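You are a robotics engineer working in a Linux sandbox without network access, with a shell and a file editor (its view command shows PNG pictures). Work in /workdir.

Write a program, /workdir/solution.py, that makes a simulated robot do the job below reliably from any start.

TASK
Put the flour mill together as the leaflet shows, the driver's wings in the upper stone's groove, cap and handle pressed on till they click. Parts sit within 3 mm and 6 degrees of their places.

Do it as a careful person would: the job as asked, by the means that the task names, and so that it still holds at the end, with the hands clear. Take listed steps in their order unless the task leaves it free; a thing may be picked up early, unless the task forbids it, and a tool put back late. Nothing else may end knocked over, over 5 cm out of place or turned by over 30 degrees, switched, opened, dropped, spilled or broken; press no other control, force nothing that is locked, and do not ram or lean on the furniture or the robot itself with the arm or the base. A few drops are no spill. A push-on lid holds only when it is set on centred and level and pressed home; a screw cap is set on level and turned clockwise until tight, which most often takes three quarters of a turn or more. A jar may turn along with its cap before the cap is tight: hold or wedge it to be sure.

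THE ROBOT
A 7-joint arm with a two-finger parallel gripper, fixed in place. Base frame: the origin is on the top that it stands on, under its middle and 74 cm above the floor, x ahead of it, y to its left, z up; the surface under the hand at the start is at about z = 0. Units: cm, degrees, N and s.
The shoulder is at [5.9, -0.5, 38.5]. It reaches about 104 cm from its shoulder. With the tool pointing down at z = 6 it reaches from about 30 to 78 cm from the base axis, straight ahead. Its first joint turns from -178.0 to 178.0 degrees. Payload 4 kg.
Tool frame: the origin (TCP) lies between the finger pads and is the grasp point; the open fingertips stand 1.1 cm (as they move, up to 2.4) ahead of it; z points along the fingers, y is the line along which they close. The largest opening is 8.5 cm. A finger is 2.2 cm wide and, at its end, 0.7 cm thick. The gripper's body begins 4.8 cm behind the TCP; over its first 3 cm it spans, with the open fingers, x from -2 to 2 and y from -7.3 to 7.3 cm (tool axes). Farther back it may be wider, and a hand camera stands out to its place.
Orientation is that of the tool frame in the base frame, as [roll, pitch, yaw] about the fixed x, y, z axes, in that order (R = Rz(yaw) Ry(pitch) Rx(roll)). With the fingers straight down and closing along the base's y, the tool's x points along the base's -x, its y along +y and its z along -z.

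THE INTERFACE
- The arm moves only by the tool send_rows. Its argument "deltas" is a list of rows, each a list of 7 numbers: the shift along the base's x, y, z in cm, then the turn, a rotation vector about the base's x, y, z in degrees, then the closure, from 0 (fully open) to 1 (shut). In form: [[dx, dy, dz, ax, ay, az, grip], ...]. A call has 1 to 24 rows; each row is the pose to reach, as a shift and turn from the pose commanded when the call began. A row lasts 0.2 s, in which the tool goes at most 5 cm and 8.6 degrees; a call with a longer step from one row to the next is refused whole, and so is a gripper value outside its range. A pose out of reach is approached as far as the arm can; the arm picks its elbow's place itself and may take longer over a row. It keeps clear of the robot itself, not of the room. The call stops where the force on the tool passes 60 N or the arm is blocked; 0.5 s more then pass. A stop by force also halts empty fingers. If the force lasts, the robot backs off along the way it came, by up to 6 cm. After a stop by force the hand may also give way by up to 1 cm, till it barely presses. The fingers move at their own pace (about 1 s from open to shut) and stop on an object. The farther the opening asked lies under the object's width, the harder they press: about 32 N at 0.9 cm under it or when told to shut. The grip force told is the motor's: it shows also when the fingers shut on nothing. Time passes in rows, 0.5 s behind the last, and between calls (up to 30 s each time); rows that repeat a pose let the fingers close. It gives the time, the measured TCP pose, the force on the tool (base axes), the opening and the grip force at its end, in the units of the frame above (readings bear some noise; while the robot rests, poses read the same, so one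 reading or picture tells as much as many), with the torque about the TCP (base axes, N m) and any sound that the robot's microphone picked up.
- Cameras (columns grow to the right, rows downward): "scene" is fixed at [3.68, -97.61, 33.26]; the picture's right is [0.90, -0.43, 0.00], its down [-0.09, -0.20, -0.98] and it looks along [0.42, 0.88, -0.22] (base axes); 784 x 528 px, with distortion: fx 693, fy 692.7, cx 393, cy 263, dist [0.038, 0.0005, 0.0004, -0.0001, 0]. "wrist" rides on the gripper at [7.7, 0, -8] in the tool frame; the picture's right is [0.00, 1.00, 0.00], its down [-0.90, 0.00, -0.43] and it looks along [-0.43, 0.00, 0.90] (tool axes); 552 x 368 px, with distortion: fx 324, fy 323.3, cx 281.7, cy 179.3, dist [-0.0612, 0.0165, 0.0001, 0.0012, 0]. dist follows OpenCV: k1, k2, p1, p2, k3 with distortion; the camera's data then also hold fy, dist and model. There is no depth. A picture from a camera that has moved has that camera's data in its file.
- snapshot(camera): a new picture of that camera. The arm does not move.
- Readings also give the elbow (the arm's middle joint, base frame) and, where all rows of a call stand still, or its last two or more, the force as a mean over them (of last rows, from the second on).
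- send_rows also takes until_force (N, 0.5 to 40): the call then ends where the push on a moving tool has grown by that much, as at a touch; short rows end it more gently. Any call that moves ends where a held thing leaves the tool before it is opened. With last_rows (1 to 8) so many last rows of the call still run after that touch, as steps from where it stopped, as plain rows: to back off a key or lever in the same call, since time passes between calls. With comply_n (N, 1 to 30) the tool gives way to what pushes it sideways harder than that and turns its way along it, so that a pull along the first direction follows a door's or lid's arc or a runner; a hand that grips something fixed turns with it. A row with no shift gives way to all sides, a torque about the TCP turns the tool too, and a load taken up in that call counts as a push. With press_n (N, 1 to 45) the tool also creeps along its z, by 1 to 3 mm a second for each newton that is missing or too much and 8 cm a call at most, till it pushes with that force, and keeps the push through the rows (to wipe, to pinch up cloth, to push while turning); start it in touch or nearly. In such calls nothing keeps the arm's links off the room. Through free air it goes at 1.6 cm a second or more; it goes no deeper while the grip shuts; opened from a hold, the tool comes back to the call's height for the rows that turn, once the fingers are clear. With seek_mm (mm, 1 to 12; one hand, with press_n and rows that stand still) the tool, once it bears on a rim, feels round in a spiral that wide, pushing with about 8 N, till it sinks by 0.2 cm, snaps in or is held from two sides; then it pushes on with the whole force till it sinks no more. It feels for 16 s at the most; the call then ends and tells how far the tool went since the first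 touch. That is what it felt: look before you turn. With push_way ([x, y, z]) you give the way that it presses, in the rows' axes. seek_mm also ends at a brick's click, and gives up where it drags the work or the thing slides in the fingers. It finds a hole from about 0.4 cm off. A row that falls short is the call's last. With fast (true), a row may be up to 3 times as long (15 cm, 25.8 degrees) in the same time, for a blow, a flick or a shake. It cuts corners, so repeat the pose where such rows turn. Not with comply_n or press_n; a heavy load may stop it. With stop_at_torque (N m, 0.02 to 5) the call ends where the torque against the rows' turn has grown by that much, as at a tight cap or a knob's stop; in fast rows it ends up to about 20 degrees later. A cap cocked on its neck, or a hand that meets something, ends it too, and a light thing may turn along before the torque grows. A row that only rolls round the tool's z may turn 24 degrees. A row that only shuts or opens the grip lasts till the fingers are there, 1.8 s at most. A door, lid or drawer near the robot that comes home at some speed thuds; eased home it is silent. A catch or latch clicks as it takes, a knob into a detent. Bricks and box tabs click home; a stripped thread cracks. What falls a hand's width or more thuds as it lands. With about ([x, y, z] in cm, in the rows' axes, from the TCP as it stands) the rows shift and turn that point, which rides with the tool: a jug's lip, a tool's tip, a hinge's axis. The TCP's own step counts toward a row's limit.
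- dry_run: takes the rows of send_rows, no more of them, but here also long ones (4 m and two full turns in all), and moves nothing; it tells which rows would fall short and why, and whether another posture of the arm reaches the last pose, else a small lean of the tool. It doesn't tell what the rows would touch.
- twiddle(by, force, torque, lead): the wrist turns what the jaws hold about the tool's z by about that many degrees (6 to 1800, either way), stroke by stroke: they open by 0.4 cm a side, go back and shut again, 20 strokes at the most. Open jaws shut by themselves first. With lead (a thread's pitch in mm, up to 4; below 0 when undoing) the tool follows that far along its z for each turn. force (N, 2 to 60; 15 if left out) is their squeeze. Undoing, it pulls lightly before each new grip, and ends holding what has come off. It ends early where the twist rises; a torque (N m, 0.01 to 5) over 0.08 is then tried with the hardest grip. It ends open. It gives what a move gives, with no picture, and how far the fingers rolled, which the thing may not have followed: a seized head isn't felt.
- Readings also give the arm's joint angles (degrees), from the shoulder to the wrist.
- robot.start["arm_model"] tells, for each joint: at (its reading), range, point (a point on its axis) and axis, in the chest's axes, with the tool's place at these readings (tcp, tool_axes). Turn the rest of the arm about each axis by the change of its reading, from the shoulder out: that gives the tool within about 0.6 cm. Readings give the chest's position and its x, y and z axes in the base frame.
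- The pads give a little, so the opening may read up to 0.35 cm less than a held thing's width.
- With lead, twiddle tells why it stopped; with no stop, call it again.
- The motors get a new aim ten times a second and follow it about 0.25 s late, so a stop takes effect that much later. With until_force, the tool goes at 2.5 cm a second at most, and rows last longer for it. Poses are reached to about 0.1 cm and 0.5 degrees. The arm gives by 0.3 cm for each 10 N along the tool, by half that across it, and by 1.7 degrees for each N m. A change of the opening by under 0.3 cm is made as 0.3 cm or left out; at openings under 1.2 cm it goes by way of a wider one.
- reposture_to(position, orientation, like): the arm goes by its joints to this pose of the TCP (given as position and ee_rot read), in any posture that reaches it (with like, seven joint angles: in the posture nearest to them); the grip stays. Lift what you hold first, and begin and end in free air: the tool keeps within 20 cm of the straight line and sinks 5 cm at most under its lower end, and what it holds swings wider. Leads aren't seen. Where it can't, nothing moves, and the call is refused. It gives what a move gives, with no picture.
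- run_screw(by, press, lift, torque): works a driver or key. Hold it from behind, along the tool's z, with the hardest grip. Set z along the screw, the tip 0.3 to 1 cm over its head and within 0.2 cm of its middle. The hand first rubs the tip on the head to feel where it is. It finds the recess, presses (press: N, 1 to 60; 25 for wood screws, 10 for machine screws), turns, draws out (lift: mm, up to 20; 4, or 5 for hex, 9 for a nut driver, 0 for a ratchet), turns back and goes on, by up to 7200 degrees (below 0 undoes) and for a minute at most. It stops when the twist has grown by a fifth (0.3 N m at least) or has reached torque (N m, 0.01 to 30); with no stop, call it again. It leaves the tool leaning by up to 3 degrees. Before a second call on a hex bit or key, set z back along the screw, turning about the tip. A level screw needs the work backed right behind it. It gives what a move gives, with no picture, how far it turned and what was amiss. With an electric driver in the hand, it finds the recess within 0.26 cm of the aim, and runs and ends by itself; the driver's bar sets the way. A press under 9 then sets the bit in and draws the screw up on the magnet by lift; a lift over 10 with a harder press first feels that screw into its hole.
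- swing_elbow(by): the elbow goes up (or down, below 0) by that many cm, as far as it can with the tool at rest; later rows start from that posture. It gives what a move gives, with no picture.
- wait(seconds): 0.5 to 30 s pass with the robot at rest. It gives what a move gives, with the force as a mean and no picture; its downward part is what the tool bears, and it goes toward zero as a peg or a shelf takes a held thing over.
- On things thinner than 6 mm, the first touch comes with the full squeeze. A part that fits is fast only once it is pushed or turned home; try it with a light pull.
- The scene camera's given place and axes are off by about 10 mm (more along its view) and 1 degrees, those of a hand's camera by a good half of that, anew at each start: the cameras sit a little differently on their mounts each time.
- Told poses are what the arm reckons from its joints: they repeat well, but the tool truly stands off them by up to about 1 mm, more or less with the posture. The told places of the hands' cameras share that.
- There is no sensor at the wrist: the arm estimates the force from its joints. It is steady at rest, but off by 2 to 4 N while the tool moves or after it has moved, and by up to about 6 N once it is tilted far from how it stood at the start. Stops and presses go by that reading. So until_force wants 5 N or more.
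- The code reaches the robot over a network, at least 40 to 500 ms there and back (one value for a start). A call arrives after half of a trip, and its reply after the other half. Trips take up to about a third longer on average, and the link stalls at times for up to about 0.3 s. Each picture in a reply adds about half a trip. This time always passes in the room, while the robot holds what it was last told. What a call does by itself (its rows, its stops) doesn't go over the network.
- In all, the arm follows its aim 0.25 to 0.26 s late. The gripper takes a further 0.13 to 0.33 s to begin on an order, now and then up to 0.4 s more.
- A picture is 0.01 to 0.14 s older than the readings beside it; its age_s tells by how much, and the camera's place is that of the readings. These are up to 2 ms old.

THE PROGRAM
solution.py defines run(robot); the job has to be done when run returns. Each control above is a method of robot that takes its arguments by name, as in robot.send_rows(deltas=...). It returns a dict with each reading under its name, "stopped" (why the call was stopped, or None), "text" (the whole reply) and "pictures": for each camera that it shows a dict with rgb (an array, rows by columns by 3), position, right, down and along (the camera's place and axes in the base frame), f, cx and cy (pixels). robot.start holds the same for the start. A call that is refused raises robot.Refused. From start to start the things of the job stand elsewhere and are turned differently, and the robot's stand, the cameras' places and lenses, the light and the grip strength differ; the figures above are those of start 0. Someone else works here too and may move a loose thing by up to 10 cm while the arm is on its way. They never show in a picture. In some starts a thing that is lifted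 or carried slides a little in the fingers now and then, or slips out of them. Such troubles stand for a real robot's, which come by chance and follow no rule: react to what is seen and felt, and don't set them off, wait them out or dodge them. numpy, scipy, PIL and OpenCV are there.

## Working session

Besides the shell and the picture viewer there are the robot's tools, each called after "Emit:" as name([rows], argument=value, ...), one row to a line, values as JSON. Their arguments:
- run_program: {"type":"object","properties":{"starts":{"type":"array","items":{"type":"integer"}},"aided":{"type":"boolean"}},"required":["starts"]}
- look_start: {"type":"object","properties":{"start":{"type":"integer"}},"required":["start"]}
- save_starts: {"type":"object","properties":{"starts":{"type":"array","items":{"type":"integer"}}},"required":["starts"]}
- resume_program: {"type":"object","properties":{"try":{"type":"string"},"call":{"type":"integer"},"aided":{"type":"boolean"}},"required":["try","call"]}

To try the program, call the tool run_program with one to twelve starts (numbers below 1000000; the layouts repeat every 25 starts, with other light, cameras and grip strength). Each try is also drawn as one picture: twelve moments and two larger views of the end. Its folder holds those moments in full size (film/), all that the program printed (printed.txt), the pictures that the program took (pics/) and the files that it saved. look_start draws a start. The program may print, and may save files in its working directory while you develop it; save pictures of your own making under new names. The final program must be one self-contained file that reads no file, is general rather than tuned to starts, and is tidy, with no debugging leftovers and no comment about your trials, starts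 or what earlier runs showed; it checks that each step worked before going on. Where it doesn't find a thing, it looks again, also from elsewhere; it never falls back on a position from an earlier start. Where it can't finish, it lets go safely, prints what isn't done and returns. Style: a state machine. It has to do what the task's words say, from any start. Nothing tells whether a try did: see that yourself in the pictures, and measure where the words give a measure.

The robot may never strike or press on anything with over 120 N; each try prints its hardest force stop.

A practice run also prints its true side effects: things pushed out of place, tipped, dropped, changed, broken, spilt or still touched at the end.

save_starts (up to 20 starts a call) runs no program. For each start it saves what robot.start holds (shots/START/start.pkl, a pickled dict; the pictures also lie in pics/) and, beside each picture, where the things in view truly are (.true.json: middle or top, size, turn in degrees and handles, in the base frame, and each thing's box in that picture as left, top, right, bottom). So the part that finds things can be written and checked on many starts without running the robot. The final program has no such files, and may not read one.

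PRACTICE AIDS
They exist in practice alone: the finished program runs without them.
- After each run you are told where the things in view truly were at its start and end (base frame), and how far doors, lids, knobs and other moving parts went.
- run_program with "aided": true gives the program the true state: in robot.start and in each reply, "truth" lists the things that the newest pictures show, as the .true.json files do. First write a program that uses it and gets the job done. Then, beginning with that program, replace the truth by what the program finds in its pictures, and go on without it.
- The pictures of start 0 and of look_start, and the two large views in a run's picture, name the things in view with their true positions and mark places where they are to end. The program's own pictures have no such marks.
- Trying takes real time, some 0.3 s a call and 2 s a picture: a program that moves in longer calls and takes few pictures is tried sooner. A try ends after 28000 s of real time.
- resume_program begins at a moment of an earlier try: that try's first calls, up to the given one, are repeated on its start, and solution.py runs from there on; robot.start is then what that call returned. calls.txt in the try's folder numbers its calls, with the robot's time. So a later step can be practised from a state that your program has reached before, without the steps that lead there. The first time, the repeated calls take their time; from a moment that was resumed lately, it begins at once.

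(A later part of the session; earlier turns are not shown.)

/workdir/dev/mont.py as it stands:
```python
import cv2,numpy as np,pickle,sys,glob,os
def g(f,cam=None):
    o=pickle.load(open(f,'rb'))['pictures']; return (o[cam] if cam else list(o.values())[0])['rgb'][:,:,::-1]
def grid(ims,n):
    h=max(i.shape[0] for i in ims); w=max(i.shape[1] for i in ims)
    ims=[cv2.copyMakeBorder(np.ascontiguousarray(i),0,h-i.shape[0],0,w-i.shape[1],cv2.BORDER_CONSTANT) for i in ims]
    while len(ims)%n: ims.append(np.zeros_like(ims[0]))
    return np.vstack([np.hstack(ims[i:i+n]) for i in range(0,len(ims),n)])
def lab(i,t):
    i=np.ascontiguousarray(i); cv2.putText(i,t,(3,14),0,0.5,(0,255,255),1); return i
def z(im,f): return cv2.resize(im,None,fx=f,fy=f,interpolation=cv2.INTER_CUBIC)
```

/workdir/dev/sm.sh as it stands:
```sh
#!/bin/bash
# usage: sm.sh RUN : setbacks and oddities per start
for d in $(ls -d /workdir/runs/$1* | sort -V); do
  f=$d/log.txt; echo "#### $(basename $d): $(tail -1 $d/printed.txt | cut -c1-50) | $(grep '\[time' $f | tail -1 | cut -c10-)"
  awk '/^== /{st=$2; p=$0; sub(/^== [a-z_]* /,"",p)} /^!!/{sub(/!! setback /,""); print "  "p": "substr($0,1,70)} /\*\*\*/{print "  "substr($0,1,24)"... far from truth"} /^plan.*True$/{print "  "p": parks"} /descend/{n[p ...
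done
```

Emit:
run_program(starts=[13,14,15,16,17,18,19,20,21,22,23,24], aided=false)

```text
start 13: the program ran to its end; ended at 1789 s after 801 calls; force stops 0; side effects: none; picture: runs/033_start13/film.png
truly, at the start (base frame, cm): flour mill housing middle [54.6, -6.0, 3.5], turned 47.0 degrees; bed stone middle [46.2, -20.9, 2.1], turned 35.0 degrees; runner stone middle [31.2, -41.6, 2.1], turned 151.0 degrees; wooden hoop middle [20.3, -18.4, 3.7], turned -179.0 degrees; flour drawer middle [35.5, -13.4, 2.9], turned 39.0 degrees; spindle middle [67.5, 26.5, 8.8], turned 45.0 degrees; winged driver middle [65.5, 3.6, 2.2], turned -118.0 degrees; short spring middle [71.1, 20.2, 2.6], turned 45.0 degrees; hopper middle [60.8, 14.8, 3.3], turned 45.0 degrees; bearing bar middle [73.8, 3.0, 1.9], turned 45.0 degrees; mill crank middle [75.6, 16.0, 2.5], turned 50.0 degrees; crank handle middle [86.5, 14.5, 2.2], turned -70.0 degrees; spindle cap middle [82.2, 16.5, 2.0], turned 44.0 degrees; flour mill leaflet middle [31.3, 15.7, 13.3], turned 46.0 degrees; hopper board middle [71.1, 14.5, 1.9], turned 45.0 degrees; millstone board middle [33.5, -23.0, 0.5], turned 39.0 degrees
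truly, at the end (base frame, cm): flour mill housing middle [54.6, -6.0, 3.5], turned 47.0 degrees; wooden hoop middle [53.7, -5.1, 8.9], turned 65.0 degrees; flour drawer middle [35.5, -13.4, 2.9], turned 39.0 degrees; spindle middle [53.7, -5.1, 11.8], turned 46.0 degrees; hopper middle [53.7, -5.1, 13.3], turned 136.0 degrees; bearing bar middle [64.3, 8.2, 1.9], turned -127.0 degrees; mill crank middle [33.1, -33.0, 2.5], turned 134.0 degrees; crank handle middle [86.7, 14.6, 2.2], turned -4.0 degrees; spindle cap middle [82.2, 16.5, 2.0], turned 44.0 degrees; hopper board middle [71.1, 14.5, 1.9], turned 45.0 degrees; flour mill leaflet middle [31.3, 15.7, 13.3], turned 46.0 degrees; bakery box middle [62.2, 11.3, -21.9], turned 45.0 degrees; bakery box front wall middle [67.7, 5.8, -21.9], turned to 0.0 degrees (shut 90.0, open 0.0); bakery box left outer wall middle [54.6, 3.7, -21.9], turned to -0.0 degrees (shut 90.0, open 0.0); bakery box left front ear middle [60.5, -1.2, -21.9], turned to -0.0 degrees (shut 90.0, open 0.0); bakery box right outer wall middle [69.9, 18.9, -21.9], turned to -0.0 degrees (shut 90.0, open 0.0)
truly, parts that move: bakery box left front ear turns from 90 (shut) to 0 (open) degrees: -0 at the start, -0 to -0 on the way, -0 at the end; bakery box left inner wall turns from 90 (shut) to 0 (open) degrees: -0 at the start, -0 to -0 on the way, -0 at the end; bakery box right outer wall turns from 90 (shut) to 0 (open) degrees: -0 at the start, -0 to -0 on the way, -0 at the end; bakery box front wall turns from 90 (shut) to 0 (open) degrees: 0 at the start, 0 to 0 on the way, 0 at the end; bakery box right front ear turns from 90 (shut) to 0 (open) degrees: -0 at the start, -0 to -0 on the way, -0 at the end; bakery box left outer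 wall turns from 90 (shut) to 0 (open) degrees: -0 at the start, -0 to -0 on the way, -0 at the end
Not done: bar, crank, cap, handle, drawer (bar: it has been tried too often).

start 14: the program ran to its end; ended at 2035 s after 846 calls; force stops 0; side effects: none; picture: runs/033_start14/film.png
truly, at the start (base frame, cm): flour mill housing middle [55.6, 6.3, 3.5], turned 137.0 degrees; bed stone middle [77.8, -6.5, 2.1], turned 34.0 degrees; runner stone middle [91.2, -14.0, 2.1], turned -18.0 degrees; wooden hoop middle [74.6, -32.1, 3.3], turned -137.0 degrees; flour drawer middle [60.9, -14.7, 2.9], turned -141.0 degrees; spindle middle [26.5, 21.6, 8.8], turned 135.0 degrees; winged driver middle [46.3, 21.6, 2.2], turned 135.0 degrees; short spring middle [29.1, 29.8, 2.6], turned 8.0 degrees; hopper middle [38.2, 14.9, 3.3], turned 135.0 degrees; bearing bar middle [50.0, 27.8, 1.9], turned 135.0 degrees; mill crank middle [35.6, 33.5, 2.5], turned -63.0 degrees; crank handle middle [45.8, 43.0, 1.2], turned 14.0 degrees; spindle cap middle [49.4, 38.3, 1.0], turned -107.0 degrees; flour mill leaflet middle [37.0, -13.3, 13.3], turned 134.0 degrees
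truly, at the end (base frame, cm): flour mill housing middle [55.6, 6.3, 3.5], turned 137.0 degrees; wooden hoop middle [54.7, 5.4, 8.9], turned -112.0 degrees; flour drawer middle [59.3, 10.4, 2.7], turned 137.0 degrees; spindle middle [54.8, 5.3, 11.8], turned 48.0 degrees; short spring middle [54.9, 5.3, 13.8], turned 21.0 degrees; hopper middle [54.8, 5.4, 13.3], turned 62.0 degrees; bearing bar middle [54.9, 5.3, 15.8], turned -43.0 degrees; mill crank middle [51.8, 8.0, 18.1], turned 138.0 degrees; crank handle middle [48.7, 10.8, 19.8], turned -177.0 degrees; spindle cap middle [54.8, 5.3, 19.3], turned -180.0 degrees; hopper board middle [38.5, 25.1, 1.9], turned 135.0 degrees; flour mill leaflet middle [37.0, -13.3, 13.3], turned 134.0 degrees; millstone board middle [75.1, -12.5, 0.5], turned 137.0 degrees
The mill is put together.

start 15: the program ran to its end; ended at 2195 s after 885 calls; force stops 0; side effects: none; picture: runs/033_start15/film.png
truly, at the start (base frame, cm): flour mill housing middle [51.4, -11.3, 3.5], turned 48.0 degrees; bed stone middle [49.4, -33.1, 2.1], turned -61.0 degrees; runner stone middle [34.9, -50.4, 1.9], turned -77.0 degrees; wooden hoop middle [21.0, -26.2, 3.7], turned -171.0 degrees; flour drawer middle [35.6, -20.6, 2.9], turned 45.0 degrees; spindle middle [67.5, 19.4, 8.8], turned 45.0 degrees; winged driver middle [70.1, 0.2, 2.2], turned -165.0 degrees; short spring middle [71.1, 13.1, 2.6], turned 45.0 degrees; hopper middle [60.8, 7.8, 3.3], turned 45.0 degrees; bearing bar middle [75.9, -8.0, 1.9], turned -124.0 degrees; mill crank middle [77.8, 9.9, 2.5], turned 45.0 degrees; crank handle middle [85.3, -2.2, 1.2], turned -74.0 degrees; spindle cap middle [90.0, 3.1, 1.1], turned -134.0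 degrees; flour mill leaflet middle [36.5, 11.8, 13.3], turned 45.0 degrees; hopper board middle [71.1, 7.4, 1.9], turned 45.0 degrees
truly, at the end (base frame, cm): flour mill housing middle [51.4, -11.3, 3.5], turned 48.0 degrees; wooden hoop middle [50.4, -10.5, 8.9], turned 31.0 degrees; flour drawer middle [55.5, -14.9, 2.7], turned 48.0 degrees; short spring middle [50.5, -10.4, 13.8], turned 36.0 degrees; hopper middle [50.5, -10.5, 13.3], turned -149.0 degrees; bearing bar middle [50.4, -10.4, 15.8], turned -133.0 degrees; mill crank middle [53.2, -7.4, 18.1], turned 47.0 degrees; crank handle middle [56.1, -4.3, 19.8], turned 135.0 degrees; spindle cap middle [50.5, -10.3, 19.3], turned -97.0 degrees; millstone board middle [34.7, -30.3, 0.5], turned 45.0 degrees; hopper board middle [71.1, 7.4, 1.9], turned 45.0 degrees; flour mill leaflet middle [36.5, 11.8, 13.3], turned 45.0 degrees
The mill is put together.

start 16: the program ran to its end; ended at 374 s after 263 calls; force stops 0; side effects: none; picture: runs/033_start16/film.png
truly, at the start (base frame, cm): flour mill housing middle [55.0, -14.0, 3.5], turned 42.0 degrees; bed stone middle [43.4, -39.1, 2.1], turned 140.0 degrees; runner stone middle [29.9, -42.2, 2.1], turned -52.0 degrees; wooden hoop middle [14.0, -27.6, 3.5], turned 40.0 degrees; flour drawer middle [29.7, -19.4, 2.9], turned 15.0 degrees; spindle middle [67.5, 19.4, 8.8], turned 45.0 degrees; winged driver middle [69.4, 1.9, 2.2], turned -173.0 degrees; short spring middle [76.2, 16.5, 2.6], turned -96.0 degrees; hopper middle [60.8, 7.8, 3.3], turned 45.0 degrees; bearing bar middle [78.3, -3.8, 1.4], turned -49.0 degrees; mill crank middle [77.8, 9.9, 2.5], turned 45.0 degrees; crank handle middle [79.1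, 1.7, 2.2], turned -92.0 degrees; spindle cap middle [87.3, 4.0, 2.0], turned -135.0 degrees; flour mill leaflet middle [34.2, 12.3, 13.3], turned 40.0 degrees; hopper board middle [71.1, 7.4, 1.9], turned 45.0 degrees; millstone board middle [31.0, -32.7, 0.5], turned 43.0 degrees
truly, at the end (base frame, cm): flour mill housing middle [55.0, -14.0, 3.5], turned 42.0 degrees; bed stone middle [43.4, -39.1, 2.1], turned 140.0 degrees; runner stone middle [29.9, -42.2, 2.1], turned -52.0 degrees; wooden hoop middle [14.0, -27.6, 3.5], turned 40.0 degrees; flour drawer middle [29.7, -19.4, 2.9], turned 15.0 degrees; spindle middle [67.5, 19.4, 8.8], turned 45.0 degrees; winged driver middle [69.4, 1.9, 2.2], turned -173.0 degrees; short spring middle [76.2, 16.5, 2.6], turned -96.0 degrees; hopper middle [60.8, 7.8, 3.3], turned 45.0 degrees; bearing bar middle [78.3, -3.8, 1.4], turned -49.0 degrees; mill crank middle [77.8, 9.9, 2.5], turned 45.0 degrees; crank handle middle [79.1, 1.7, 2.2], turned -92.0 degrees; spindle cap middle [87.3, 4.0, 2.0], turned -135.0 degrees; flour mill leaflet middle [34.2, 12.3, 13.3], turned 40.0 degrees
Not done: bed stone, runner stone, spindle, driver, spring, hoop, hopper, bar, crank, cap, handle, drawer (bed stone: the housing is not to be seen).

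start 17: the program ran to its end; ended at 1987 s after 876 calls; force stops 0; side effects: none; picture: runs/033_start17/film.png
truly, at the start (base frame, cm): flour mill housing middle [53.8, 2.9, 3.5], turned 135.0 degrees; bed stone middle [71.2, -3.6, 2.1], turned -20.0 degrees; runner stone middle [87.5, -15.5, 2.1], turned 138.0 degrees; wooden hoop middle [68.2, -31.5, 3.6], turned -179.0 degrees; flour drawer middle [61.2, -17.0, 2.9], turned -29.0 degrees; spindle middle [23.0, 18.0, 8.8], turned 135.0 degrees; winged driver middle [43.6, 19.3, 2.2], turned 164.0 degrees; short spring middle [38.7, 31.8, 2.6], turned 164.0 degrees; hopper middle [34.7, 7.6, 3.3], turned -128.0 degrees; bearing bar middle [46.5, 24.3, 1.9], turned 135.0 degrees; mill crank middle [30.7, 27.3, 2.5], turned 126.0 degrees; crank handle middle [45.6, 31.4, 2.2], turned 33.0 degrees; spindle cap middle [42.5, 40.3, 1.0], turned -75.0 degrees; flour mill leaflet middle [32.6, -16.8, 13.3], turned 135.0 degrees; millstone board middle [72.3, -15.1, 0.5], turned 134.0 degrees; hopper board middle [35.0, 21.6, 1.9], turned 135.0 degrees
truly, at the end (base frame, cm): flour mill housing middle [53.8, 2.9, 3.5], turned 135.0 degrees; wooden hoop middle [53.0, 2.1, 8.9], turned -9.0 degrees; flour drawer middle [57.7, 6.7, 2.7], turned 135.0 degrees; spindle middle [52.9, 2.0, 11.8], turned 45.0 degrees; short spring middle [53.1, 2.0, 13.8], turned -103.0 degrees; hopper middle [53.0, 2.1, 13.3], turned 55.0 degrees; bearing bar middle [53.1, 2.0, 15.8], turned -45.0 degrees; mill crank middle [50.1, 4.8, 18.1], turned 135.0 degrees; crank handle middle [47.1, 7.7, 19.8], turned -85.0 degrees; spindle cap middle [53.0, 1.9, 19.3], turned 163.0 degrees; hopper board middle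 [35.0, 21.6, 1.9], turned 135.0 degrees; millstone board middle [72.3, -15.0, 0.5], turned 134.0 degrees; flour mill leaflet middle [32.6, -16.8, 13.3], turned 135.0 degrees
The mill is put together.

start 18: the program ran to its end; ended at 2632 s after 1065 calls; force stops 0; side effects: mill dome on the floor; picture: runs/033_start18/film.png
truly, at the start (base frame, cm): flour mill housing middle [53.4, 10.2, 3.5], turned 127.0 degrees; bed stone middle [75.0, 0.2, 2.1], turned 140.0 degrees; runner stone middle [85.5, -11.5, 2.1], turned -77.0 degrees; wooden hoop middle [75.2, -24.7, 3.7], turned 22.0 degrees; flour drawer middle [69.2, -10.7, 2.9], turned -55.0 degrees; spindle middle [23.0, 25.1, 8.8], turned 135.0 degrees; winged driver middle [52.2, 31.3, 2.2], turned 138.0 degrees; short spring middle [47.7, 39.8, 1.6], turned -74.0 degrees; hopper middle [32.7, 21.1, 3.3], turned -39.0 degrees; bearing bar middle [43.9, 29.8, 1.9], turned -33.0 degrees; mill crank middle [29.1, 36.5, 2.5], turned -25.0 degrees; crank handle middle [39.2, 38.5, 3.3], turned 135.0 degrees; spindle cap middle [42.5, 44.1, 1.0], turned 46.0 degrees; flour mill leaflet middle [35.6, -11.1, 13.3], turned 135.0 degrees; millstone board middle [74.8, -10.8, 0.5], turned 140.0 degrees; hopper board middle [35.0, 28.6, 1.9], turned 135.0 degrees
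truly, at the end (base frame, cm): flour mill housing middle [53.4, 10.2, 3.5], turned 127.0 degrees; wooden hoop middle [52.5, 9.5, 8.9], turned -29.0 degrees; flour drawer middle [69.2, -10.7, 2.9], turned -55.0 degrees; spindle middle [52.5, 9.5, 11.8], turned 128.0 degrees; short spring middle [52.5, 9.5, 13.8], turned 148.0 degrees; hopper middle [52.5, 9.6, 13.3], turned -83.0 degrees; bearing bar middle [52.5, 9.6, 15.8], turned 127.0 degrees; mill crank middle [50.2, 12.8, 18.1], turned 127.0 degrees; crank handle middle [39.2, 38.5, 3.3], turned 135.0 degrees; hopper board middle [35.0, 28.6, 1.9], turned 135.0 degrees
Not done: cap, handle, drawer (cap: it is not to be seen).

start 19: the program ran to its end; ended at 3543 s after 1296 calls; force stops 0; side effects: none; picture: runs/033_start19/film.png
truly, at the start (base frame, cm): flour mill housing middle [45.9, -7.5, 3.5], turned 46.0 degrees; bed stone middle [40.8, -26.8, 2.1], turned 134.0 degrees; runner stone middle [32.4, -37.5, 2.1], turned -56.0 degrees; wooden hoop middle [12.7, -27.3, 3.7], turned 155.0 degrees; flour drawer middle [26.2, -10.6, 2.9], turned 179.0 degrees; spindle middle [60.5, 26.5, 8.8], turned 45.0 degrees; winged driver middle [60.5, 6.7, 2.2], turned 45.0 degrees; short spring middle [70.7, 7.5, 2.6], turned -27.0 degrees; hopper middle [53.7, 14.8, 3.3], turned 45.0 degrees; bearing bar middle [64.9, -3.0, 1.4], turned -90.0 degrees; mill crank middle [70.7, 17.0, 2.5], turned 45.0 degrees; crank handle middle [67.6, 24.1, 2.2], turned 129.0 degrees; spindle cap middle [78.3, 5.7, 1.4], turned 112.0 degrees; millstone board middle [26.8, -23.1, 0.5], turned 45.0 degrees
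truly, at the end (base frame, cm): flour mill housing middle [45.9, -7.5, 3.5], turned 46.0 degrees; bed stone middle [45.1, -6.6, 7.3], turned 152.0 degrees; runner stone middle [45.1, -6.7, 9.5], turned -134.0 degrees; wooden hoop middle [12.7, -27.3, 3.7], turned 155.0 degrees; flour drawer middle [26.2, -10.6, 2.9], turned 179.0 degrees; spindle middle [53.7, 2.5, 4.6], turned 158.0 degrees; winged driver middle [60.5, 6.7, 2.2], turned 45.0 degrees; short spring middle [70.7, 7.5, 2.6], turned -27.0 degrees; hopper middle [53.7, 14.9, 3.3], turned 45.0 degrees; bearing bar middle [64.9, -3.0, 1.4], turned -90.0 degrees; mill crank middle [70.7, 17.0, 2.5], turned 45.0 degrees; crank handle middle [67.6, 24.1, 2.2], turned 129.0 degrees; spindle cap middle [78.3, 5.7, 1.4], turned 112.0 degrees; hopper board middle [64.0, 14.5, 1.9], turned 45.0 degrees
Not done: spindle, driver, spring, hoop, hopper, bar, crank, cap, handle, drawer (spindle: it is not to be seen).

start 20: the program ran to its end; ended at 2141 s after 896 calls; force stops 0; side effects: none; picture: runs/033_start20/film.png
truly, at the start (base frame, cm): flour mill housing middle [46.0, 9.6, 3.5], turned 147.0 degrees; bed stone middle [67.1, 5.5, 2.1], turned 48.0 degrees; runner stone middle [83.7, -8.1, 2.1], turned 161.0 degrees; wooden hoop middle [65.8, -20.7, 3.7], turned 68.0 degrees; flour drawer middle [60.2, -5.7, 2.9], turned 171.0 degrees; spindle middle [15.9, 25.1, 8.8], turned 135.0 degrees; winged driver middle [35.7, 25.1, 2.2], turned 135.0 degrees; short spring middle [22.3, 28.6, 2.6], turned 135.0 degrees; hopper middle [27.6, 18.4, 3.3], turned 135.0 degrees; bearing bar middle [47.6, 28.3, 1.4], turned -28.0 degrees; mill crank middle [27.8, 39.3, 2.5], turned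 136.0 degrees; crank handle middle [37.4, 38.0, 2.2], turned 85.0 degrees; spindle cap middle [24.5, 31.3, 2.0], turned -45.0 degrees; hopper board middle [27.9, 28.6, 1.9], turned 135.0 degrees
truly, at the end (base frame, cm): flour mill housing middle [46.0, 9.6, 3.5], turned 147.0 degrees; wooden hoop middle [45.4, 8.7, 8.9], turned 54.0 degrees; flour drawer middle [49.0, 14.2, 2.7], turned 147.0 degrees; short spring middle [45.4, 8.6, 13.8], turned -3.0 degrees; hopper middle [45.3, 8.8, 13.3], turned -78.0 degrees; bearing bar middle [45.3, 8.6, 15.8], turned 147.0 degrees; mill crank middle [42.1, 10.8, 18.1], turned 146.0 degrees; crank handle middle [38.6, 13.1, 19.8], turned 94.0 degrees; spindle cap middle [45.4, 8.6, 19.3], turned -169.0 degrees; hopper board middle [27.9, 28.6, 1.9], turned 135.0 degrees; millstone board middle [65.4, -8.8, 0.5], turned 135.0 degrees; flour mill leaflet middle [32.3, -15.7, 13.3], turned 134.0 degrees
The mill is put together.

start 21: the program ran to its end; ended at 2003 s after 771 calls; force stops 0; side effects: none; picture: runs/033_start21/film.png
truly, at the start (base frame, cm): flour mill housing middle [52.5, 9.8, 3.5], turned 126.0 degrees; bed stone middle [72.3, 5.1, 2.1], turned 35.0 degrees; runner stone middle [85.0, -5.1, 2.1], turned -31.0 degrees; wooden hoop middle [70.5, -27.9, 3.4], turned 102.0 degrees; flour drawer middle [64.4, -6.0, 2.9], turned 152.0 degrees; spindle middle [23.0, 25.1, 8.8], turned 135.0 degrees; winged driver middle [47.3, 35.1, 2.2], turned -116.0 degrees; short spring middle [39.0, 31.5, 2.6], turned -151.0 degrees; hopper middle [33.7, 17.7, 3.3], turned 132.0 degrees; bearing bar middle [52.7, 29.1, 1.4], turned -130.0 degrees; mill crank middle [27.4, 35.3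, 2.5], turned 12.0 degrees; crank handle middle [34.6, 40.4, 2.2], turned 70.0 degrees; spindle cap middle [37.2, 46.2, 2.0], turned -95.0 degrees; flour mill leaflet middle [36.6, -13.6, 13.3], turned 130.0 degrees; millstone board middle [72.5, -8.8, 0.5], turned 135.0 degrees
truly, at the end (base frame, cm): flour mill housing middle [52.5, 9.8, 3.5], turned 126.0 degrees; wooden hoop middle [51.3, 9.2, 8.9], turned -36.0 degrees; flour drawer middle [56.9, 13.2, 2.7], turned 126.0 degrees; spindle middle [51.5, 9.1, 11.8], turned 36.0 degrees; short spring middle [51.5, 9.2, 13.8], turned -144.0 degrees; hopper middle [51.4, 9.2, 13.3], turned 81.0 degrees; bearing bar middle [51.5, 9.1, 15.8], turned -53.0 degrees; mill crank middle [49.0, 12.2, 18.1], turned 128.0 degrees; crank handle middle [46.5, 15.5, 19.8], turned 106.0 degrees; spindle cap middle [51.5, 9.1, 19.3], turned -132.0 degrees; hopper board middle [35.0, 28.6, 1.9], turned 135.0 degrees; millstone board middle [72.5, -8.8, 0.5], turned 135.0 degrees; flour mill leaflet middle [36.6, -13.6, 13.3], turned 130.0 degrees
The mill is put together.

start 22: the program ran to its end; ended at 2035 s after 852 calls; force stops 0; side effects: none; picture: runs/033_start22/film.png
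truly, at the start (base frame, cm): flour mill housing middle [55.7, 2.6, 3.5], turned 137.0 degrees; bed stone middle [78.4, -6.9, 2.1], turned -119.0 degrees; runner stone middle [85.0, -20.3, 2.1], turned 68.0 degrees; wooden hoop middle [68.2, -30.6, 3.7], turned -41.0 degrees; flour drawer middle [64.4, -14.7, 2.9], turned 40.0 degrees; spindle middle [23.0, 18.0, 8.8], turned 135.0 degrees; winged driver middle [29.9, 19.5, 2.2], turned 18.0 degrees; short spring middle [45.3, 35.5, 1.0], turned 134.0 degrees; hopper middle [37.2, 10.0, 3.3], turned -134.0 degrees; bearing bar middle [46.5, 24.3, 1.9], turned 135.0 degrees; mill crank middle [35.1, 26.5, 2.5], turned 121.0 degrees; crank handle middle [25.9, 27.7, 2.2], turned 10.0 degrees; spindle cap middle [37.0, 37.6, 2.0], turned -15.0 degrees; flour mill leaflet middle [33.7, -18.9, 13.3], turned 138.0 degrees; millstone board middle [72.7, -16.2, 0.5], turned 135.0 degrees; hopper board middle [35.0, 21.6, 1.9], turned 135.0 degrees
truly, at the end (base frame, cm): flour mill housing middle [55.7, 2.6, 3.5], turned 137.0 degrees; wooden hoop middle [55.0, 1.5, 8.9], turned -17.0 degrees; flour drawer middle [59.5, 6.5, 2.7], turned 137.0 degrees; short spring middle [54.9, 1.7, 13.8], turned -87.0 degrees; hopper middle [55.0, 1.5, 13.3], turned 17.0 degrees; bearing bar middle [54.9, 1.6, 15.8], turned 137.0 degrees; mill crank middle [52.0, 4.5, 18.1], turned 136.0 degrees; crank handle middle [49.0, 7.4, 19.8], turned 95.0 degrees; spindle cap middle [54.9, 1.6, 19.3], turned 14.0 degrees; hopper board middle [35.0, 21.6, 1.9], turned 135.0 degrees; millstone board middle [72.7, -16.2, 0.5], turned 135.0 degrees; flour mill leaflet middle [33.7, -18.9, 13.3], turned 138.0 degrees
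The mill is put together.

start 23: the program ran to its end; ended at 2018 s after 771 calls; force stops 0; side effects: none; picture: runs/033_start23/film.png
truly, at the start (base frame, cm): flour mill housing middle [53.8, 9.9, 3.5], turned 135.0 degrees; bed stone middle [79.7, 2.3, 2.1], turned 92.0 degrees; runner stone middle [87.1, -12.9, 2.1], turned -12.0 degrees; wooden hoop middle [68.1, -28.3, 3.5], turned 74.0 degrees; flour drawer middle [62.2, -9.3, 2.9], turned 17.0 degrees; spindle middle [23.0, 25.1, 8.8], turned 135.0 degrees; winged driver middle [42.8, 25.1, 2.2], turned 135.0 degrees; short spring middle [24.1, 33.2, 2.6], turned -98.0 degrees; hopper middle [36.8, 16.6, 3.3], turned 41.0 degrees; bearing bar middle [49.8, 28.8, 1.5], turned -14.0 degrees; mill crank middle [32.5, 35.4, 2.5], turned 135.0 degrees; crank handle middle [45.3, 37.9, 2.2], turned 32.0 degrees; spindle cap middle [32.1, 28.7, 2.0], turned 156.0 degrees; hopper board middle [35.0, 28.6, 1.9], turned 135.0 degrees
truly, at the end (base frame, cm): flour mill housing middle [53.8, 9.9, 3.5], turned 135.0 degrees; wooden hoop middle [52.9, 8.9, 8.9], turned 64.0 degrees; flour drawer middle [57.7, 13.8, 2.7], turned 135.0 degrees; spindle middle [52.9, 9.1, 11.8], turned 136.0 degrees; short spring middle [52.9, 9.0, 13.8], turned 34.0 degrees; hopper middle [52.9, 8.9, 13.3], turned 106.0 degrees; bearing bar middle [52.9, 9.1, 15.8], turned 134.0 degrees; mill crank middle [50.1, 12.0, 18.1], turned 135.0 degrees; crank handle middle [47.1, 14.9, 19.8], turned 80.0 degrees; spindle cap middle [52.9, 9.1, 19.3], turned -147.0 degrees; hopper board middle [35.0, 28.6, 1.9], turned 135.0 degrees; millstone board middle [75.8, -11.5, 0.5], turned 131.0 degrees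; flour mill leaflet middle [36.0, -13.3, 13.3], turned 137.0 degrees
The mill is put together.

start 24: the program ran to its end; ended at 1214 s after 496 calls; force stops 0; side effects: none; picture: runs/033_start24/film.png
truly, at the start (base frame, cm): flour mill housing middle [40.0, 39.7, 3.5], turned -180.0 degrees; bed stone middle [60.0, 49.4, 2.1], turned -174.0 degrees; runner stone middle [81.8, 48.1, 2.0], turned 23.0 degrees; wooden hoop middle [77.0, 33.3, 3.7], turned -87.0 degrees; flour drawer middle [60.5, 35.0, 2.9], turned 44.0 degrees; spindle middle [9.3, 29.2, 8.8], turned 180.0 degrees; winged driver middle [17.8, 42.3, 2.2], turned 159.0 degrees; short spring middle [11.2, 38.3, 2.6], turned 61.0 degrees; hopper middle [22.3, 32.7, 3.3], turned 180.0 degrees; bearing bar middle [26.9, 53.9, 1.4], turned -143.0 degrees; mill crank middle [5.8, 40.3, 2.5], turned 98.0 degrees; crank handle middle [5.0, 56.3, 1.7], turned 47.0 degrees; spindle cap middle [11.9, 48.4, 2.0], turned -137.0 degrees; flour mill leaflet middle [50.1, 10.6, 13.3], turned 172.0 degrees; millstone board middle [67.8, 41.7, 0.5], turned -174.0 degrees
truly, at the end (base frame, cm): flour mill housing middle [40.0, 39.7, 3.5], turned -180.0 degrees; bed stone middle [40.0, 38.5, 7.3], turned -176.0 degrees; runner stone middle [88.0, 43.8, 1.1], turned 24.0 degrees; wooden hoop middle [75.0, 31.9, 3.7], turned -88.0 degrees; flour drawer middle [59.4, 34.7, 2.9], turned 43.0 degrees; spindle middle [9.3, 29.2, 8.8], turned 180.0 degrees; winged driver middle [17.8, 42.3, 2.2], turned 159.0 degrees; short spring middle [11.2, 38.3, 2.6], turned 61.0 degrees; hopper middle [22.3, 32.7, 3.3], turned 180.0 degrees; bearing bar middle [26.9, 53.9, 1.4], turned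 -143.0 degrees; mill crank middle [5.8, 40.3, 2.5], turned 98.0 degrees; crank handle middle [5.0, 56.3, 1.7], turned 47.0 degrees; spindle cap middle [11.9, 48.4, 2.0], turned -137.0 degrees; millstone board middle [66.8, 41.3, 0.5], turned -175.0 degrees; press barrel middle [88.5, 25.0, -15.7], turned 180.0 degrees; die board middle [84.0, 31.5, -21.0], turned 180.0 degrees
Not done: runner stone, spindle, driver, spring, hoop, hopper, bar, crank, cap, handle, drawer (runner stone: it has been tried too often).
```

```bash
cd /workdir; dev/sm.sh 033 | cut -c1-130
```

```text
#### 033_start13: Not done: bar, crank, cap, handle, drawer (bar: it | 00:24:08 cpu 368 sim 1778 send_rows 1441 wait 130 snapshot 
  bar: make_room it has been tried too often
  pecks bar:24
#### 033_start14: The mill is put together. | 00:26:47 cpu 320 sim 2009 send_rows 1732 wait 144 snapshot 111 swing_elbow 44
  nudge runner stone
  spring: carry stopped on the way: stopped in row 7: the held thing left the to
#### 033_start15: The mill is put together. | 00:30:11 cpu 396 sim 2170 send_rows 1756 swing_elbow 46 wait 147 snapshot 118
  nudge runner stone
  cap: parks
  handle: parks
#### 033_start16: Not done: bed stone, runner stone, spindle, driver | 23:50:18 cpu 42 sim 370 send_rows 195 wait 71 snapshot 69
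     13   bed stone: start the housing is not to be seen
#### 033_start17: The mill is put together. | 00:27:08 cpu 339 sim 1966 send_rows 1702 wait 144 snapshot 98 swing_elbow 29
  nudge runner stone
  cap: parks
  cap: pick stopped on the way: stopped in row 15: the arm was blocked (forea
  nudge cap
  nudge handle
#### 033_start18: Not done: cap, handle, drawer (cap: it is not to b | 00:26:36 cpu 288 sim 2630 send_rows 1616 swing_elbow 33 wai
  cap: carry stopped on the way: stopped in row 10: the held thing left the t
     12   cap: locate it is not to be seen
#### 033_start19: Not done: spindle, driver, spring, hoop, hopper, b | 00:42:01 cpu 848 sim 3532 send_rows 1677 wait 266 snapshot 
  spindle: carry stopped on the way: stopped in row 14: the held thing left the t
     11   spindle: locate it is not to be seen
#### 033_start20: The mill is put together. | 00:28:53 cpu 311 sim 2117 send_rows 1793 wait 142 snapshot 115 swing_elbow 38
  bar: pick it did not come up with the fingers
  handle: carry stopped on the way: stopped in row 5: the held thing left the to
  nudge bar
  nudge cap
#### 033_start21: The mill is put together. | 00:27:02 cpu 288 sim 1977 send_rows 1711 wait 154 snapshot 118 swing_elbow 34
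  nudge bar
#### 033_start22: The mill is put together. | 00:27:09 cpu 304 sim 2013 send_rows 1692 wait 152 snapshot 113 swing_elbow 35
  nudge bar
  pecks driver:3
#### 033_start23: The mill is put together. | 00:25:38 cpu 272 sim 1989 send_rows 1707 wait 152 snapshot 126 swing_elbow 35
  nudge bar
#### 033_start24: Not done: runner stone, spindle, driver, spring, h | 00:07:26 cpu 226 sim 1179 send_rows 807 wait 82 snapshot 66
  runner stone: pick it has moved
  runner stone: carry stopped on the way: stopped in row 7: the arm was blocked; the c
  put_back runner stone
  runner stone: !! untangle [34.2, 88.0, 7.9, 15.4, 4.8, 37.4, -16.4]
  runner stone: carry stopped on the way: it fell short
  put_back runner stone
  runner stone: !! untangle [30.4, 73.4, -9.7, 33.7, 27.0, 33.8, -25.2]
  runner stone: carry stopped on the way: stopped in row 7: the arm was blocked; the c
  put_back runner stone
  runner stone: !! untangle [31.3, 71.2, -3.5, 35.7, 15.5, 34.1, -17.3]
  runner stone: carry stopped on the way: it fell short
  put_back runner stone
  runner stone: !! untangle [34.4, 72.0, 8.2, 36.3, -0.1, 30.8, -10.9]
  runner stone: carry stopped on the way: stopped in row 7: the arm was blocked; the c
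```

View /workdir/runs/033_start24/film.png

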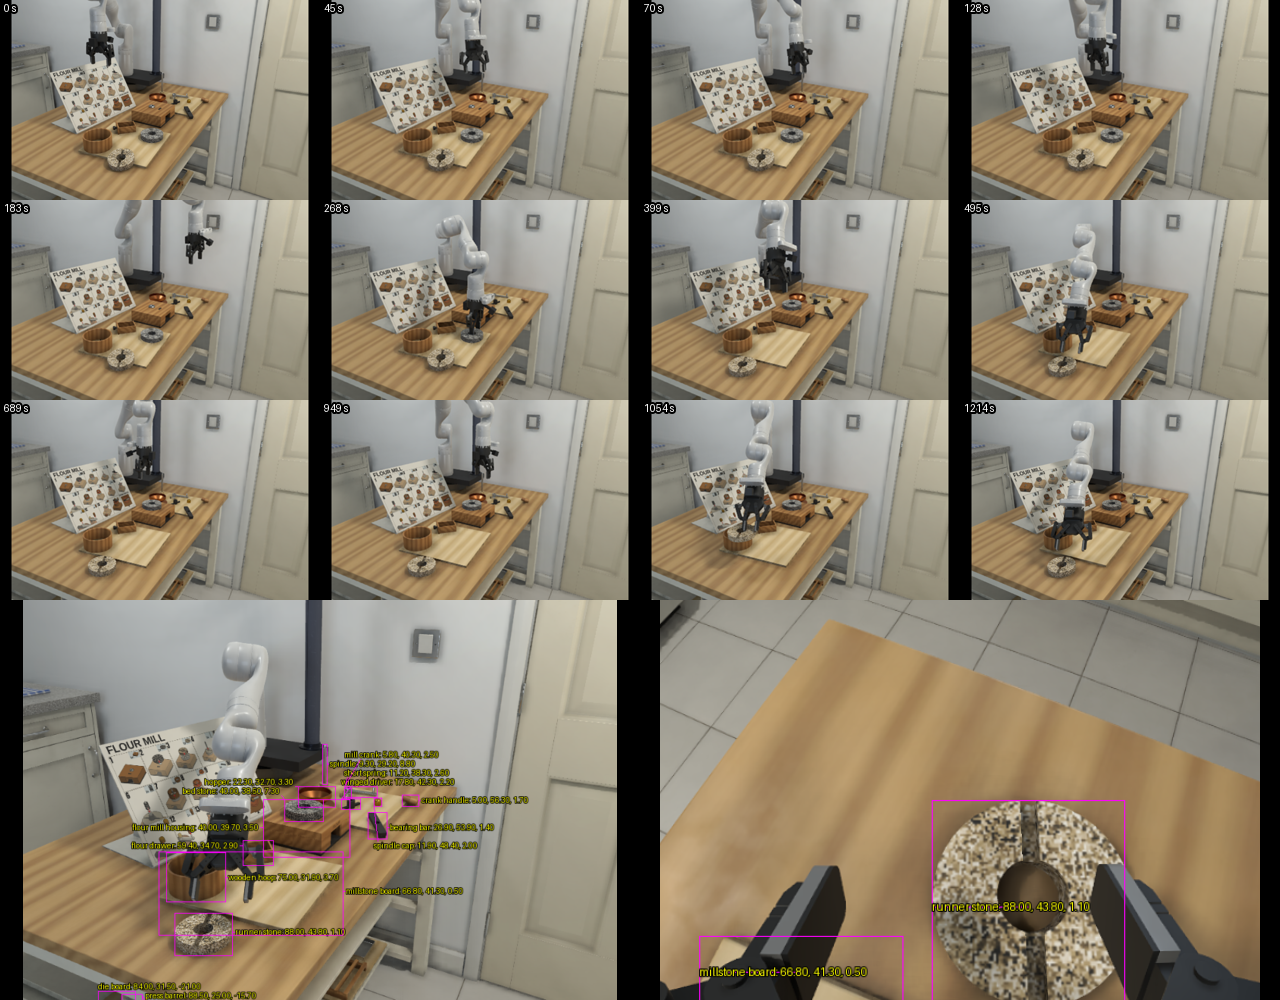

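```bash
cd /workdir && grep -v '\[time\|snap$\|wait sec' runs/033_start24/log.txt | sed 's/  */ /g; s/\[ /[/g; s/ \]/]/g' | awk '/^seek|^wall|^leaflet|^mount|^socket/{print} /== plan runner/{f=1} f' | cut -c1-230 | grep -v '^ \[.*w=8.5[0-9] q=[^a-z]*$' | head -70
```

```text
seek housing 0.58 at [39.63 39.89 3.48] yaw -179.3 tilt 0.0
seek leaflet 0.73 at [49.97 11.03 13.78] yaw 172.2 tilt 0.0
mount [0.13 -0.14 -0.3 -0.58 0.23 0.03] [0.66] at [40.02 39.74 3.51] yaw -179.6 tilt 0.0
seek board 0.4 at [67.93 41.82 0.38] yaw 5.8 tilt 0.2
seek board 0.44 at [15.25 40.23 0.44] yaw -0.2 tilt 0.2
wall 58.16
leaflet at [50.18 10.82 13.58] yaw 172.1 tilt 0.6
seek board 0.51 at [15.29 40.25 0.42] yaw -0.1 tilt 0.1
seek board 0.45 at [67.84 41.79 0.41] yaw 5.8 tilt 0.1
socket [0.16 0.11 0.35 0.13 0.09 0.16 0.13 0.14] at [9.23 29.24 8.69] yaw 179.9 tilt 0.1
seek hopper 0.63 at [22.29 32.67 3.36] yaw 1.3 tilt 0.1
seek bed stone 0.66 at [59.98 49.51 2.15] yaw -0.0 tilt 1.2
seek runner stone 0.49 at [81.84 48.24 1.98] yaw 22.5 tilt 10.8
seek bar 0.63 at [26.89 54.05 1.39] yaw 37.2 tilt 5.5
seek driver 0.58 at [17.77 42.3 2.19] yaw 158.7 tilt 0.3
seek cap 0.82 at [11.88 48.44 2.] yaw 3.3 tilt 1.2
seek drawer 0.55 at [60.56 34.98 2.67] yaw -135.7 tilt 176.2
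seek hoop 0.61 at [77.06 33.33 3.69] yaw 2.3 tilt 0.1
seek crank 0.53 at [5.72 40.3 2.38] yaw 97.6 tilt 3.0
seek spring 0.55 at [11.12 38.24 2.52] yaw 1.5 tilt 5.5
seek handle 0.43 at [5. 56.28 1.69] yaw 20.8 tilt 76.2
== plan runner stone
plan 2.2 [0.84 3.17 3.4] 1.81 [30.39 88.93 4.31 -1.93 -34.35 -9.27] 4.96 2.66 [50.06 54.31 11.84 34.32 29.11 130.32] 4.96 False
== pick runner stone
go [30.2 88.88 9.3 -1.82 -34.35 -9.08] over 9.3 1
 [143] 3x[0.0,0.0,0.0,0.0,0.0,0.0,0.42] p=[82.74,44.58,9.24] F=[-1.3,0.3,-0.9] w=4.92 q=[36,82,24,28,-28,39,-1] ['mean force: [-1.26,0.33,-0.95]']
before pick [0.03] [-0.01 0.03 0. -0. -0. -0.05]
!! setback pick it has moved
== recover runner stone
 [146] 3x[0.0,0.0,0.0,0.0,0.0,0.0,0.42] p=[82.74,44.58,9.24] F=[-1.2,0.4,-0.9] w=4.92 q=[36,82,24,28,-28,39,-1] ['mean force: [-1.28,0.3,-0.93]']
 [147] 8x[0.13,-0.33,5.99,0.0,0.0,0.0,0.42] until_force=15 p=[82.9,44.29,15.31] F=[0.4,0.7,-1.1] w=4.92 q=[36,76,24,29,-27,43,-1] 
 [148] 3x[0.0,0.0,0.0,0.0,0.0,0.0,0.0] p=[82.91,44.3,15.23] F=[0.3,0.5,-1.1] w=8.52 q=[36,76,24,29,-27,43,-1] ['mean force: [0.41,0.54,-1.15]']
== locate runner stone
go [31.48 84.82 12.65 0.5 -30. -59.04] over 12.65 1
go [33.45 84.7 12.58 -0.53 -30. 58.99] over 12.58 1
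go [31.55 83.54 11.96 15.46 -29.76 105.89] over 11.96 1
measure runner stone 0.17 at [84.13 46.66 3.98] yaw 96.8 tilt 43.7
go [36.8 81.91 27.42 -2.25 -29.92 40.7] over 27.42 1
go [25.13 84.22 26.36 18.72 -27.83 -22.63] over 26.36 1
go [27.96 77.57 25.62 1.19 -14.95 -130.46] over 25.62 1
seek runner stone 0.57 at [87.74 44.05 1.03] yaw 21.2 tilt 0.6
seek runner stone 0.57 at [87.74 44.05 1.03] yaw 21.2 tilt 0.6
go [29.3 87.7 11.52 -0.51 -30. 59.02] over 11.52 1
go [27.59 88.11 11.76 0.38 -30. -44.27] over 11.76 1
go [29.24 86.33 10.75 -15.48 -29.76 -120.92] over 10.75 1
measure runner stone 0.58 at [87.66 44. 1.17] yaw 21.2 tilt 0.0
== plan runner stone
plan 3.5 [-0.86 3.28 3.71] 1.57 [30.4 92.38 3.78 -7.18 -44.42 -9.19] 5.44 2.06 [45.22 49.58 12.15 31.74 31.9 135.17] 5.44 False
== pick runner stone
go [30.4 92.38 8.78 -7.18 -44.42 -9.19] over 11.78 3
 [187] 3x[0.0,0.0,0.0,0.0,0.0,0.0,0.36] p=[85.61,46.78,8.75] F=[-0.9,1.6,-0.9] w=5.4 q=[35,84,6,28,11,24,-24] ['mean force: [-1.04,1.59,-0.88]']
before pick [0.45] [0.02 -0. 0. -0. 0.01 0.01]
 [190] 3x[-0.01,-0.05,-2.01,0.05,-0.07,0.13,0.36] until_force=12 p=[85.55,46.7,6.68] F=[-1.3,1.2,-1.5] w=5.4 q=[34,86,7,28,11,22,-24] 
 [191] 11x[-0.0,0.0,-3.0,0.0,0.0,0.0,0.36] until_force=9 p=[85.55,46.77,3.78] F=[-1.8,1.4,-1.9] w=5.4 q=[34,90,7,25,11,22,-25] 
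 [192] 3x[0.0,0.0,0.0,0.0,0.0,0.0,1.0] p=[85.59,46.78,3.9] F=[-0.4,2.2,0.0] w=3.28 q=[34,90,7,25,11,22,-25] ['mean force: [-1.1,1.76,-1.17]']
gripped 3.28 3.44 [-0.02 0.07 0.14]
 [193] 11x[0.0,-0.0,6.0,0.0,0.0,0.0,1.0] p=[84.59,46.12,6.0] F=[-0.4,1.6,-4.2] w=3.28 q=[34,85,6,30,11,24,-23] stopped in row 11: the arm was blocked; the commanded pose is now the measured one ['stops so far: 1','stopped in row 1
== carry runner stone
go [45.15 49.64 15.57 31.7 31.94 135.23] over 18.0 3
 [194] 7x[0.0,0.0,12.0,0.0,-0.0,0.0,1.0] p=[82.67,44.77,9.77] F=[-1.5,1.4,-5.6] w=3.28 q=[34,79,4,35,10,30,-20] stopped in row 7: the arm was blocked; the commanded pose is now the measured one ['stops so far: 2','stopped in row 7
!! setback carry stopped on the way: stopped in row 7: the arm was blocked; the commanded pose is now the measured one
== recover runner stone
 [195] 10x[0.0,0.0,5.82,0.0,0.0,0.0,1.0] until_force=15 p=[83.01,45.08,17.14] F=[-0.6,1.1,-5.9] w=3.28 q=[34,73,3,35,10,35,-18] ['stops so far: 2']
== put_back runner stone
== carry runner stone
go [30.41 92.3 7.2 -7.19 -44.42 -9.19] over 15.59 3
 [196] 4x[2.93,1.95,-5.39,3.64,-6.08,-0.19,1.0] p=[85.47,46.66,9.8] F=[-1.1,1.5,-6.5] w=3.28 q=[35,83,6,30,10,24,-22] ['stops so far: 2']
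 [197] 2x[0.0,0.0,-3.0,-0.0,0.0,-0.0,1.0] p=[85.44,46.62,6.86] F=[-1.1,2.2,-5.3] w=3.28 q=[35,86,7,28,10,23,-23] ['stops so far: 2']
== align runner stone
held 0.41 [-0.01 -0.07 -0.14 1.93 -3.2 -2.41] at [86.76 43.44 1.69] yaw 19.0 tilt 1.8
```

```bash
cd /workdir && grep -n 'blocked\|leant\|fell short' runs/033_start24/log.txt | sed 's/  */ /g' | cut -c1-520 | head -8; sed -n 193,196p runs/033_start24/calls.txt | cut -c1-300; grep -v '\[time\|snap$\|wait sec' runs/033_start24/log.txt | sed 's/  */ /g; s/\[ /[/g; s/ \]/]/g; s/\[.stops so far[^]]*\]//' | awk '/^ \[197\]/{f=1} f' | grep -v '^ \[.*w=8.5' | cut -c1-190 | sed -n 14,50p
```

```text
309: [193] 11x[0.0,-0.0,6.0,0.0,0.0,0.0,1.0] p=[84.59,46.12,6.0] F=[-0.4,1.6,-4.2] w=3.28 q=[34,85,6,30,11,24,-23] stopped in row 11: the arm was blocked; the commanded pose is now the measured one ['stops so far: 1','stopped in row 11: the arm was blocked; the commanded pose is now the measured one']
313: [194] 7x[0.0,0.0,12.0,0.0,-0.0,0.0,1.0] p=[82.67,44.77,9.77] F=[-1.5,1.4,-5.6] w=3.28 q=[34,79,4,35,10,30,-20] stopped in row 7: the arm was blocked; the commanded pose is now the measured one ['stops so far: 2','stopped in row 7: the arm was blocked; the commanded pose is now the measured one']
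314:!! setback carry stopped on the way: stopped in row 7: the arm was blocked; the commanded pose is now the measured one
334: [203] 5x[-0.21,-0.08,-1.18,-1.69,1.14,-0.64,1.0] until_force=7.0 p=[85.32,46.71,4.23] F=[-1.5,2.0,-4.1] w=3.28 q=[33,95,3,8,9,39,-16] stopped in row 5: the arm was blocked; the commanded pose is now the measured one ['stops so far: 3','stopped in row 5: the arm was blocked; the commanded pose is now the measured one']
405: [249] 11x[0.0,-0.0,6.0,0.0,0.0,0.0,1.0] p=[84.39,45.9,5.58] F=[-0.1,1.7,-4.8] w=3.28 q=[31,86,-7,30,29,25,-30] stopped in row 11: the arm was blocked; the commanded pose is now the measured one ['stops so far: 4','stopped in row 11: the arm was blocked; the commanded pose is now the measured one']
410:!! setback carry stopped on the way: it fell short
511: [313] 11x[0.0,-0.0,6.0,0.0,0.0,0.0,1.0] p=[84.32,45.71,6.08] F=[0.2,1.6,-5.6] w=3.28 q=[32,84,-1,32,17,22,-22] stopped in row 11: the arm was blocked; the commanded pose is now the measured one ['stops so far: 5','stopped in row 11: the arm was blocked; the commanded pose is now the measured one']
515: [314] 7x[0.0,0.0,12.0,-0.0,0.0,-0.0,1.0] p=[82.53,44.64,10.44] F=[-1.5,1.3,-6.2] w=3.28 q=[31,78,-3,37,16,29,-19] stopped in row 7: the arm was blocked; the commanded pose is now the measured one ['stops so far: 6','stopped in row 7: the arm was blocked; the commanded pose is now the measured one']
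193 472.2 s send_rows
194 474.9 s send_rows
195 477.9 s send_rows
196 479.3 s send_rows
!! untangle [34.2, 88.0, 7.9, 15.4, 4.8, 37.4, -16.4]
go [30.59 50. 37. -0. -33. -6.75] over 37.0 1
go [48.19 57.57 23.06 0. 0. -13.78] over 23.06 1
go [55.21 51.01 23.06 0. 0. 99.2] over 23.06 1
go [44.79 48.78 23.06 0. 0. -130.38] over 23.06 1
measure housing 0.54 at [40.01 39.73 3.52] yaw -179.6 tilt 0.0
go [29.24 87.43 11.53 -0.51 -30. 59.02] over 11.53 1
go [27.52 87.84 11.77 0.39 -30. -44.26] over 11.77 1
go [29.17 86.07 10.76 -15.48 -29.76 -120.92] over 10.76 1
measure runner stone 0.58 at [87.66 43.91 1.14] yaw 21.6 tilt 0.0
== plan runner stone
plan 3.5 [-0.86 3.28 3.71] 1.59 [30.35 92.3 3.76 -6.81 -44.48 -8.71] 5.44 2.06 [45.25 49.56 12.13 31.74 31.9 135.14] 5.44 False
== pick runner stone
go [30.35 92.3 8.76 -6.81 -44.48 -8.71] over 11.76 3
 [239] 1x[0.0,0.0,1.03,0.0,0.0,-0.0,0.0] p=[81.08,41.89,11.66] F=[-1.9,0.2,-2.4] w=8.48 q=[38,78,12,29,10,46,-136] 
 [243] 3x[0.0,0.0,0.0,0.0,0.0,0.0,0.36] p=[85.58,46.7,8.76] F=[-1.4,1.1,-2.0] w=5.4 q=[32,84,-7,29,31,25,-31] ['mean force: [-1.44,1.25,-1.95]','stops so far: 3']
before pick [0.45] [-0.02 -0.01 0.01 -0.01 -0.01 0.06]
 [246] 3x[-0.04,-0.07,-2.04,-0.04,-0.12,0.06,0.36] until_force=12 p=[85.55,46.53,6.67] F=[-0.8,1.0,-1.1] w=5.4 q=[32,86,-6,28,31,24,-31] 
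 [247] 11x[-0.0,0.0,-3.0,0.0,0.0,0.0,0.36] until_force=9 p=[85.51,46.56,3.68] F=[-0.8,1.5,-1.9] w=5.4 q=[32,90,-6,25,30,23,-31] 
 [248] 3x[0.0,0.0,0.0,0.0,0.0,0.0,1.0] p=[85.59,46.6,3.84] F=[-1.5,2.3,0.4] w=3.28 q=[32,90,-6,25,30,23,-31] ['mean force: [-1.04,1.46,-0.62]','stops so far: 3']
gripped 3.28 3.44 [-0.02 -0.02 0.08]
 [249] 11x[0.0,-0.0,6.0,0.0,0.0,0.0,1.0] p=[84.39,45.9,5.58] F=[-0.1,1.7,-4.8] w=3.28 q=[31,86,-7,30,29,25,-30] stopped in row 11: the arm was blocked; the commanded pose is now the measured
== carry runner stone
go [45.21 49.59 15.51 31.72 31.92 135.18] over 17.58 3
 [250] 7x[0.0,-0.0,12.0,0.0,-0.0,-0.0,1.0] p=[83.75,45.58,14.96] F=[-1.1,0.5,-5.6] w=3.2 q=[31,76,-9,34,28,32,-26] 
!! setback carry stopped on the way: it fell short
== recover runner stone
 [251] 4x[0.0,0.0,2.0,0.0,0.0,0.0,1.0] until_force=15 p=[84.19,45.75,18.61] F=[-1.1,1.5,-5.5] w=3.2 q=[30,73,-10,34,27,34,-25] 
== put_back runner stone
== carry runner stone
!! untangle [30.4, 73.4, -9.7, 33.7, 27.0, 33.8, -25.2]
 [252] 7x[0.0,0.0,20.04,0.63,-1.07,0.17,1.0] until_force=20 p=[84.22,45.89,39.36] F=[-2.2,1.6,-5.5] w=3.2 q=[33,71,-13,1,22,65,-12] 
go [30.4 50. 37. -0. -33. -8.54] over 37.0 1
 [253] 22x[-35.09,-20.59,-2.36,0.21,11.76,1.82,1.0] p=[49.2,25.27,37.07] F=[-1.0,1.5,-5.3] w=3.2 q=[10,11,-24,113,12,25,-20] 
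 [254] reposture_to position=[49.13,25.3,37.0] orientation=[-174.49,-32.59,20.25] like=[30.4,9.21,0.0,113.65,-0.0,24.14,-8.54] p=[49.1,25.38,37.01] F=[-0.7,0.6,-4.4] w=3.2 q=[29,9,-2,113,1,2
go [30.36 92.26 7.13 -6.82 -44.48 -8.71] over 37.01 3
 [255] 24x[32.78,19.11,-21.54,0.41,-10.56,-1.64,1.0] p=[81.89,44.43,15.47] F=[-1.0,0.8,-5.2] w=3.2 q=[35,70,7,49,4,20,-16] 
```

```bash
cd /workdir && grep '^seek' runs/033_start16/log.txt | head -4; ls runs/033_start16/s0* | head -8; cat dev/pics.py; python dev/pics.py 033_start16 $(ls runs/033_start16/s0* | head -6 | sed 's/.*s0*//; s/.pkl//' | paste -sd,) 3 0.8
```

```text
seek housing 0.15 at [ 59.8  -19.84   3.57] yaw -150.8 tilt 0.0
seek housing 0.19 at [  7.99 -13.55   3.3 ] yaw 65.5 tilt 0.0
seek housing 0.22 at [ 11.93 -44.95   3.29] yaw 42.9 tilt 0.1
seek housing 0.2 at [  9.59 -42.55   3.07] yaw -137.1 tilt 0.0
runs/033_start16/s0007.pkl
runs/033_start16/s0010.pkl
runs/033_start16/s0013.pkl
runs/033_start16/s0016.pkl
runs/033_start16/s0019.pkl
runs/033_start16/s0022.pkl
runs/033_start16/s0027.pkl
runs/033_start16/s0030.pkl
import sys,pickle,cv2,numpy as np
from mont import grid
run=sys.argv[1]; ns=[int(x) for x in sys.argv[2].split(',')]; n=int(sys.argv[3]) if len(sys.argv)>3 else 3; f=float(sys.argv[4]) if len(sys.argv)>4 else 1
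ims=[]
for k in ns:
    im=np.ascontiguousarray(pickle.load(open(f'/workdir/runs/{run}/s{k:04d}.pkl','rb'))['pictures']['wrist']['rgb'][:,:,2::-1]).astype(np.uint8)
    im=cv2.resize(im,None,fx=f,fy=f,interpolation=cv2.INTER_CUBIC); cv2.putText(im,str(k),(3,16),0,0.6,(0,255,255),2); ims.append(im)
cv2.imwrite('/workdir/tmp/m.png',grid(ims,n))
```

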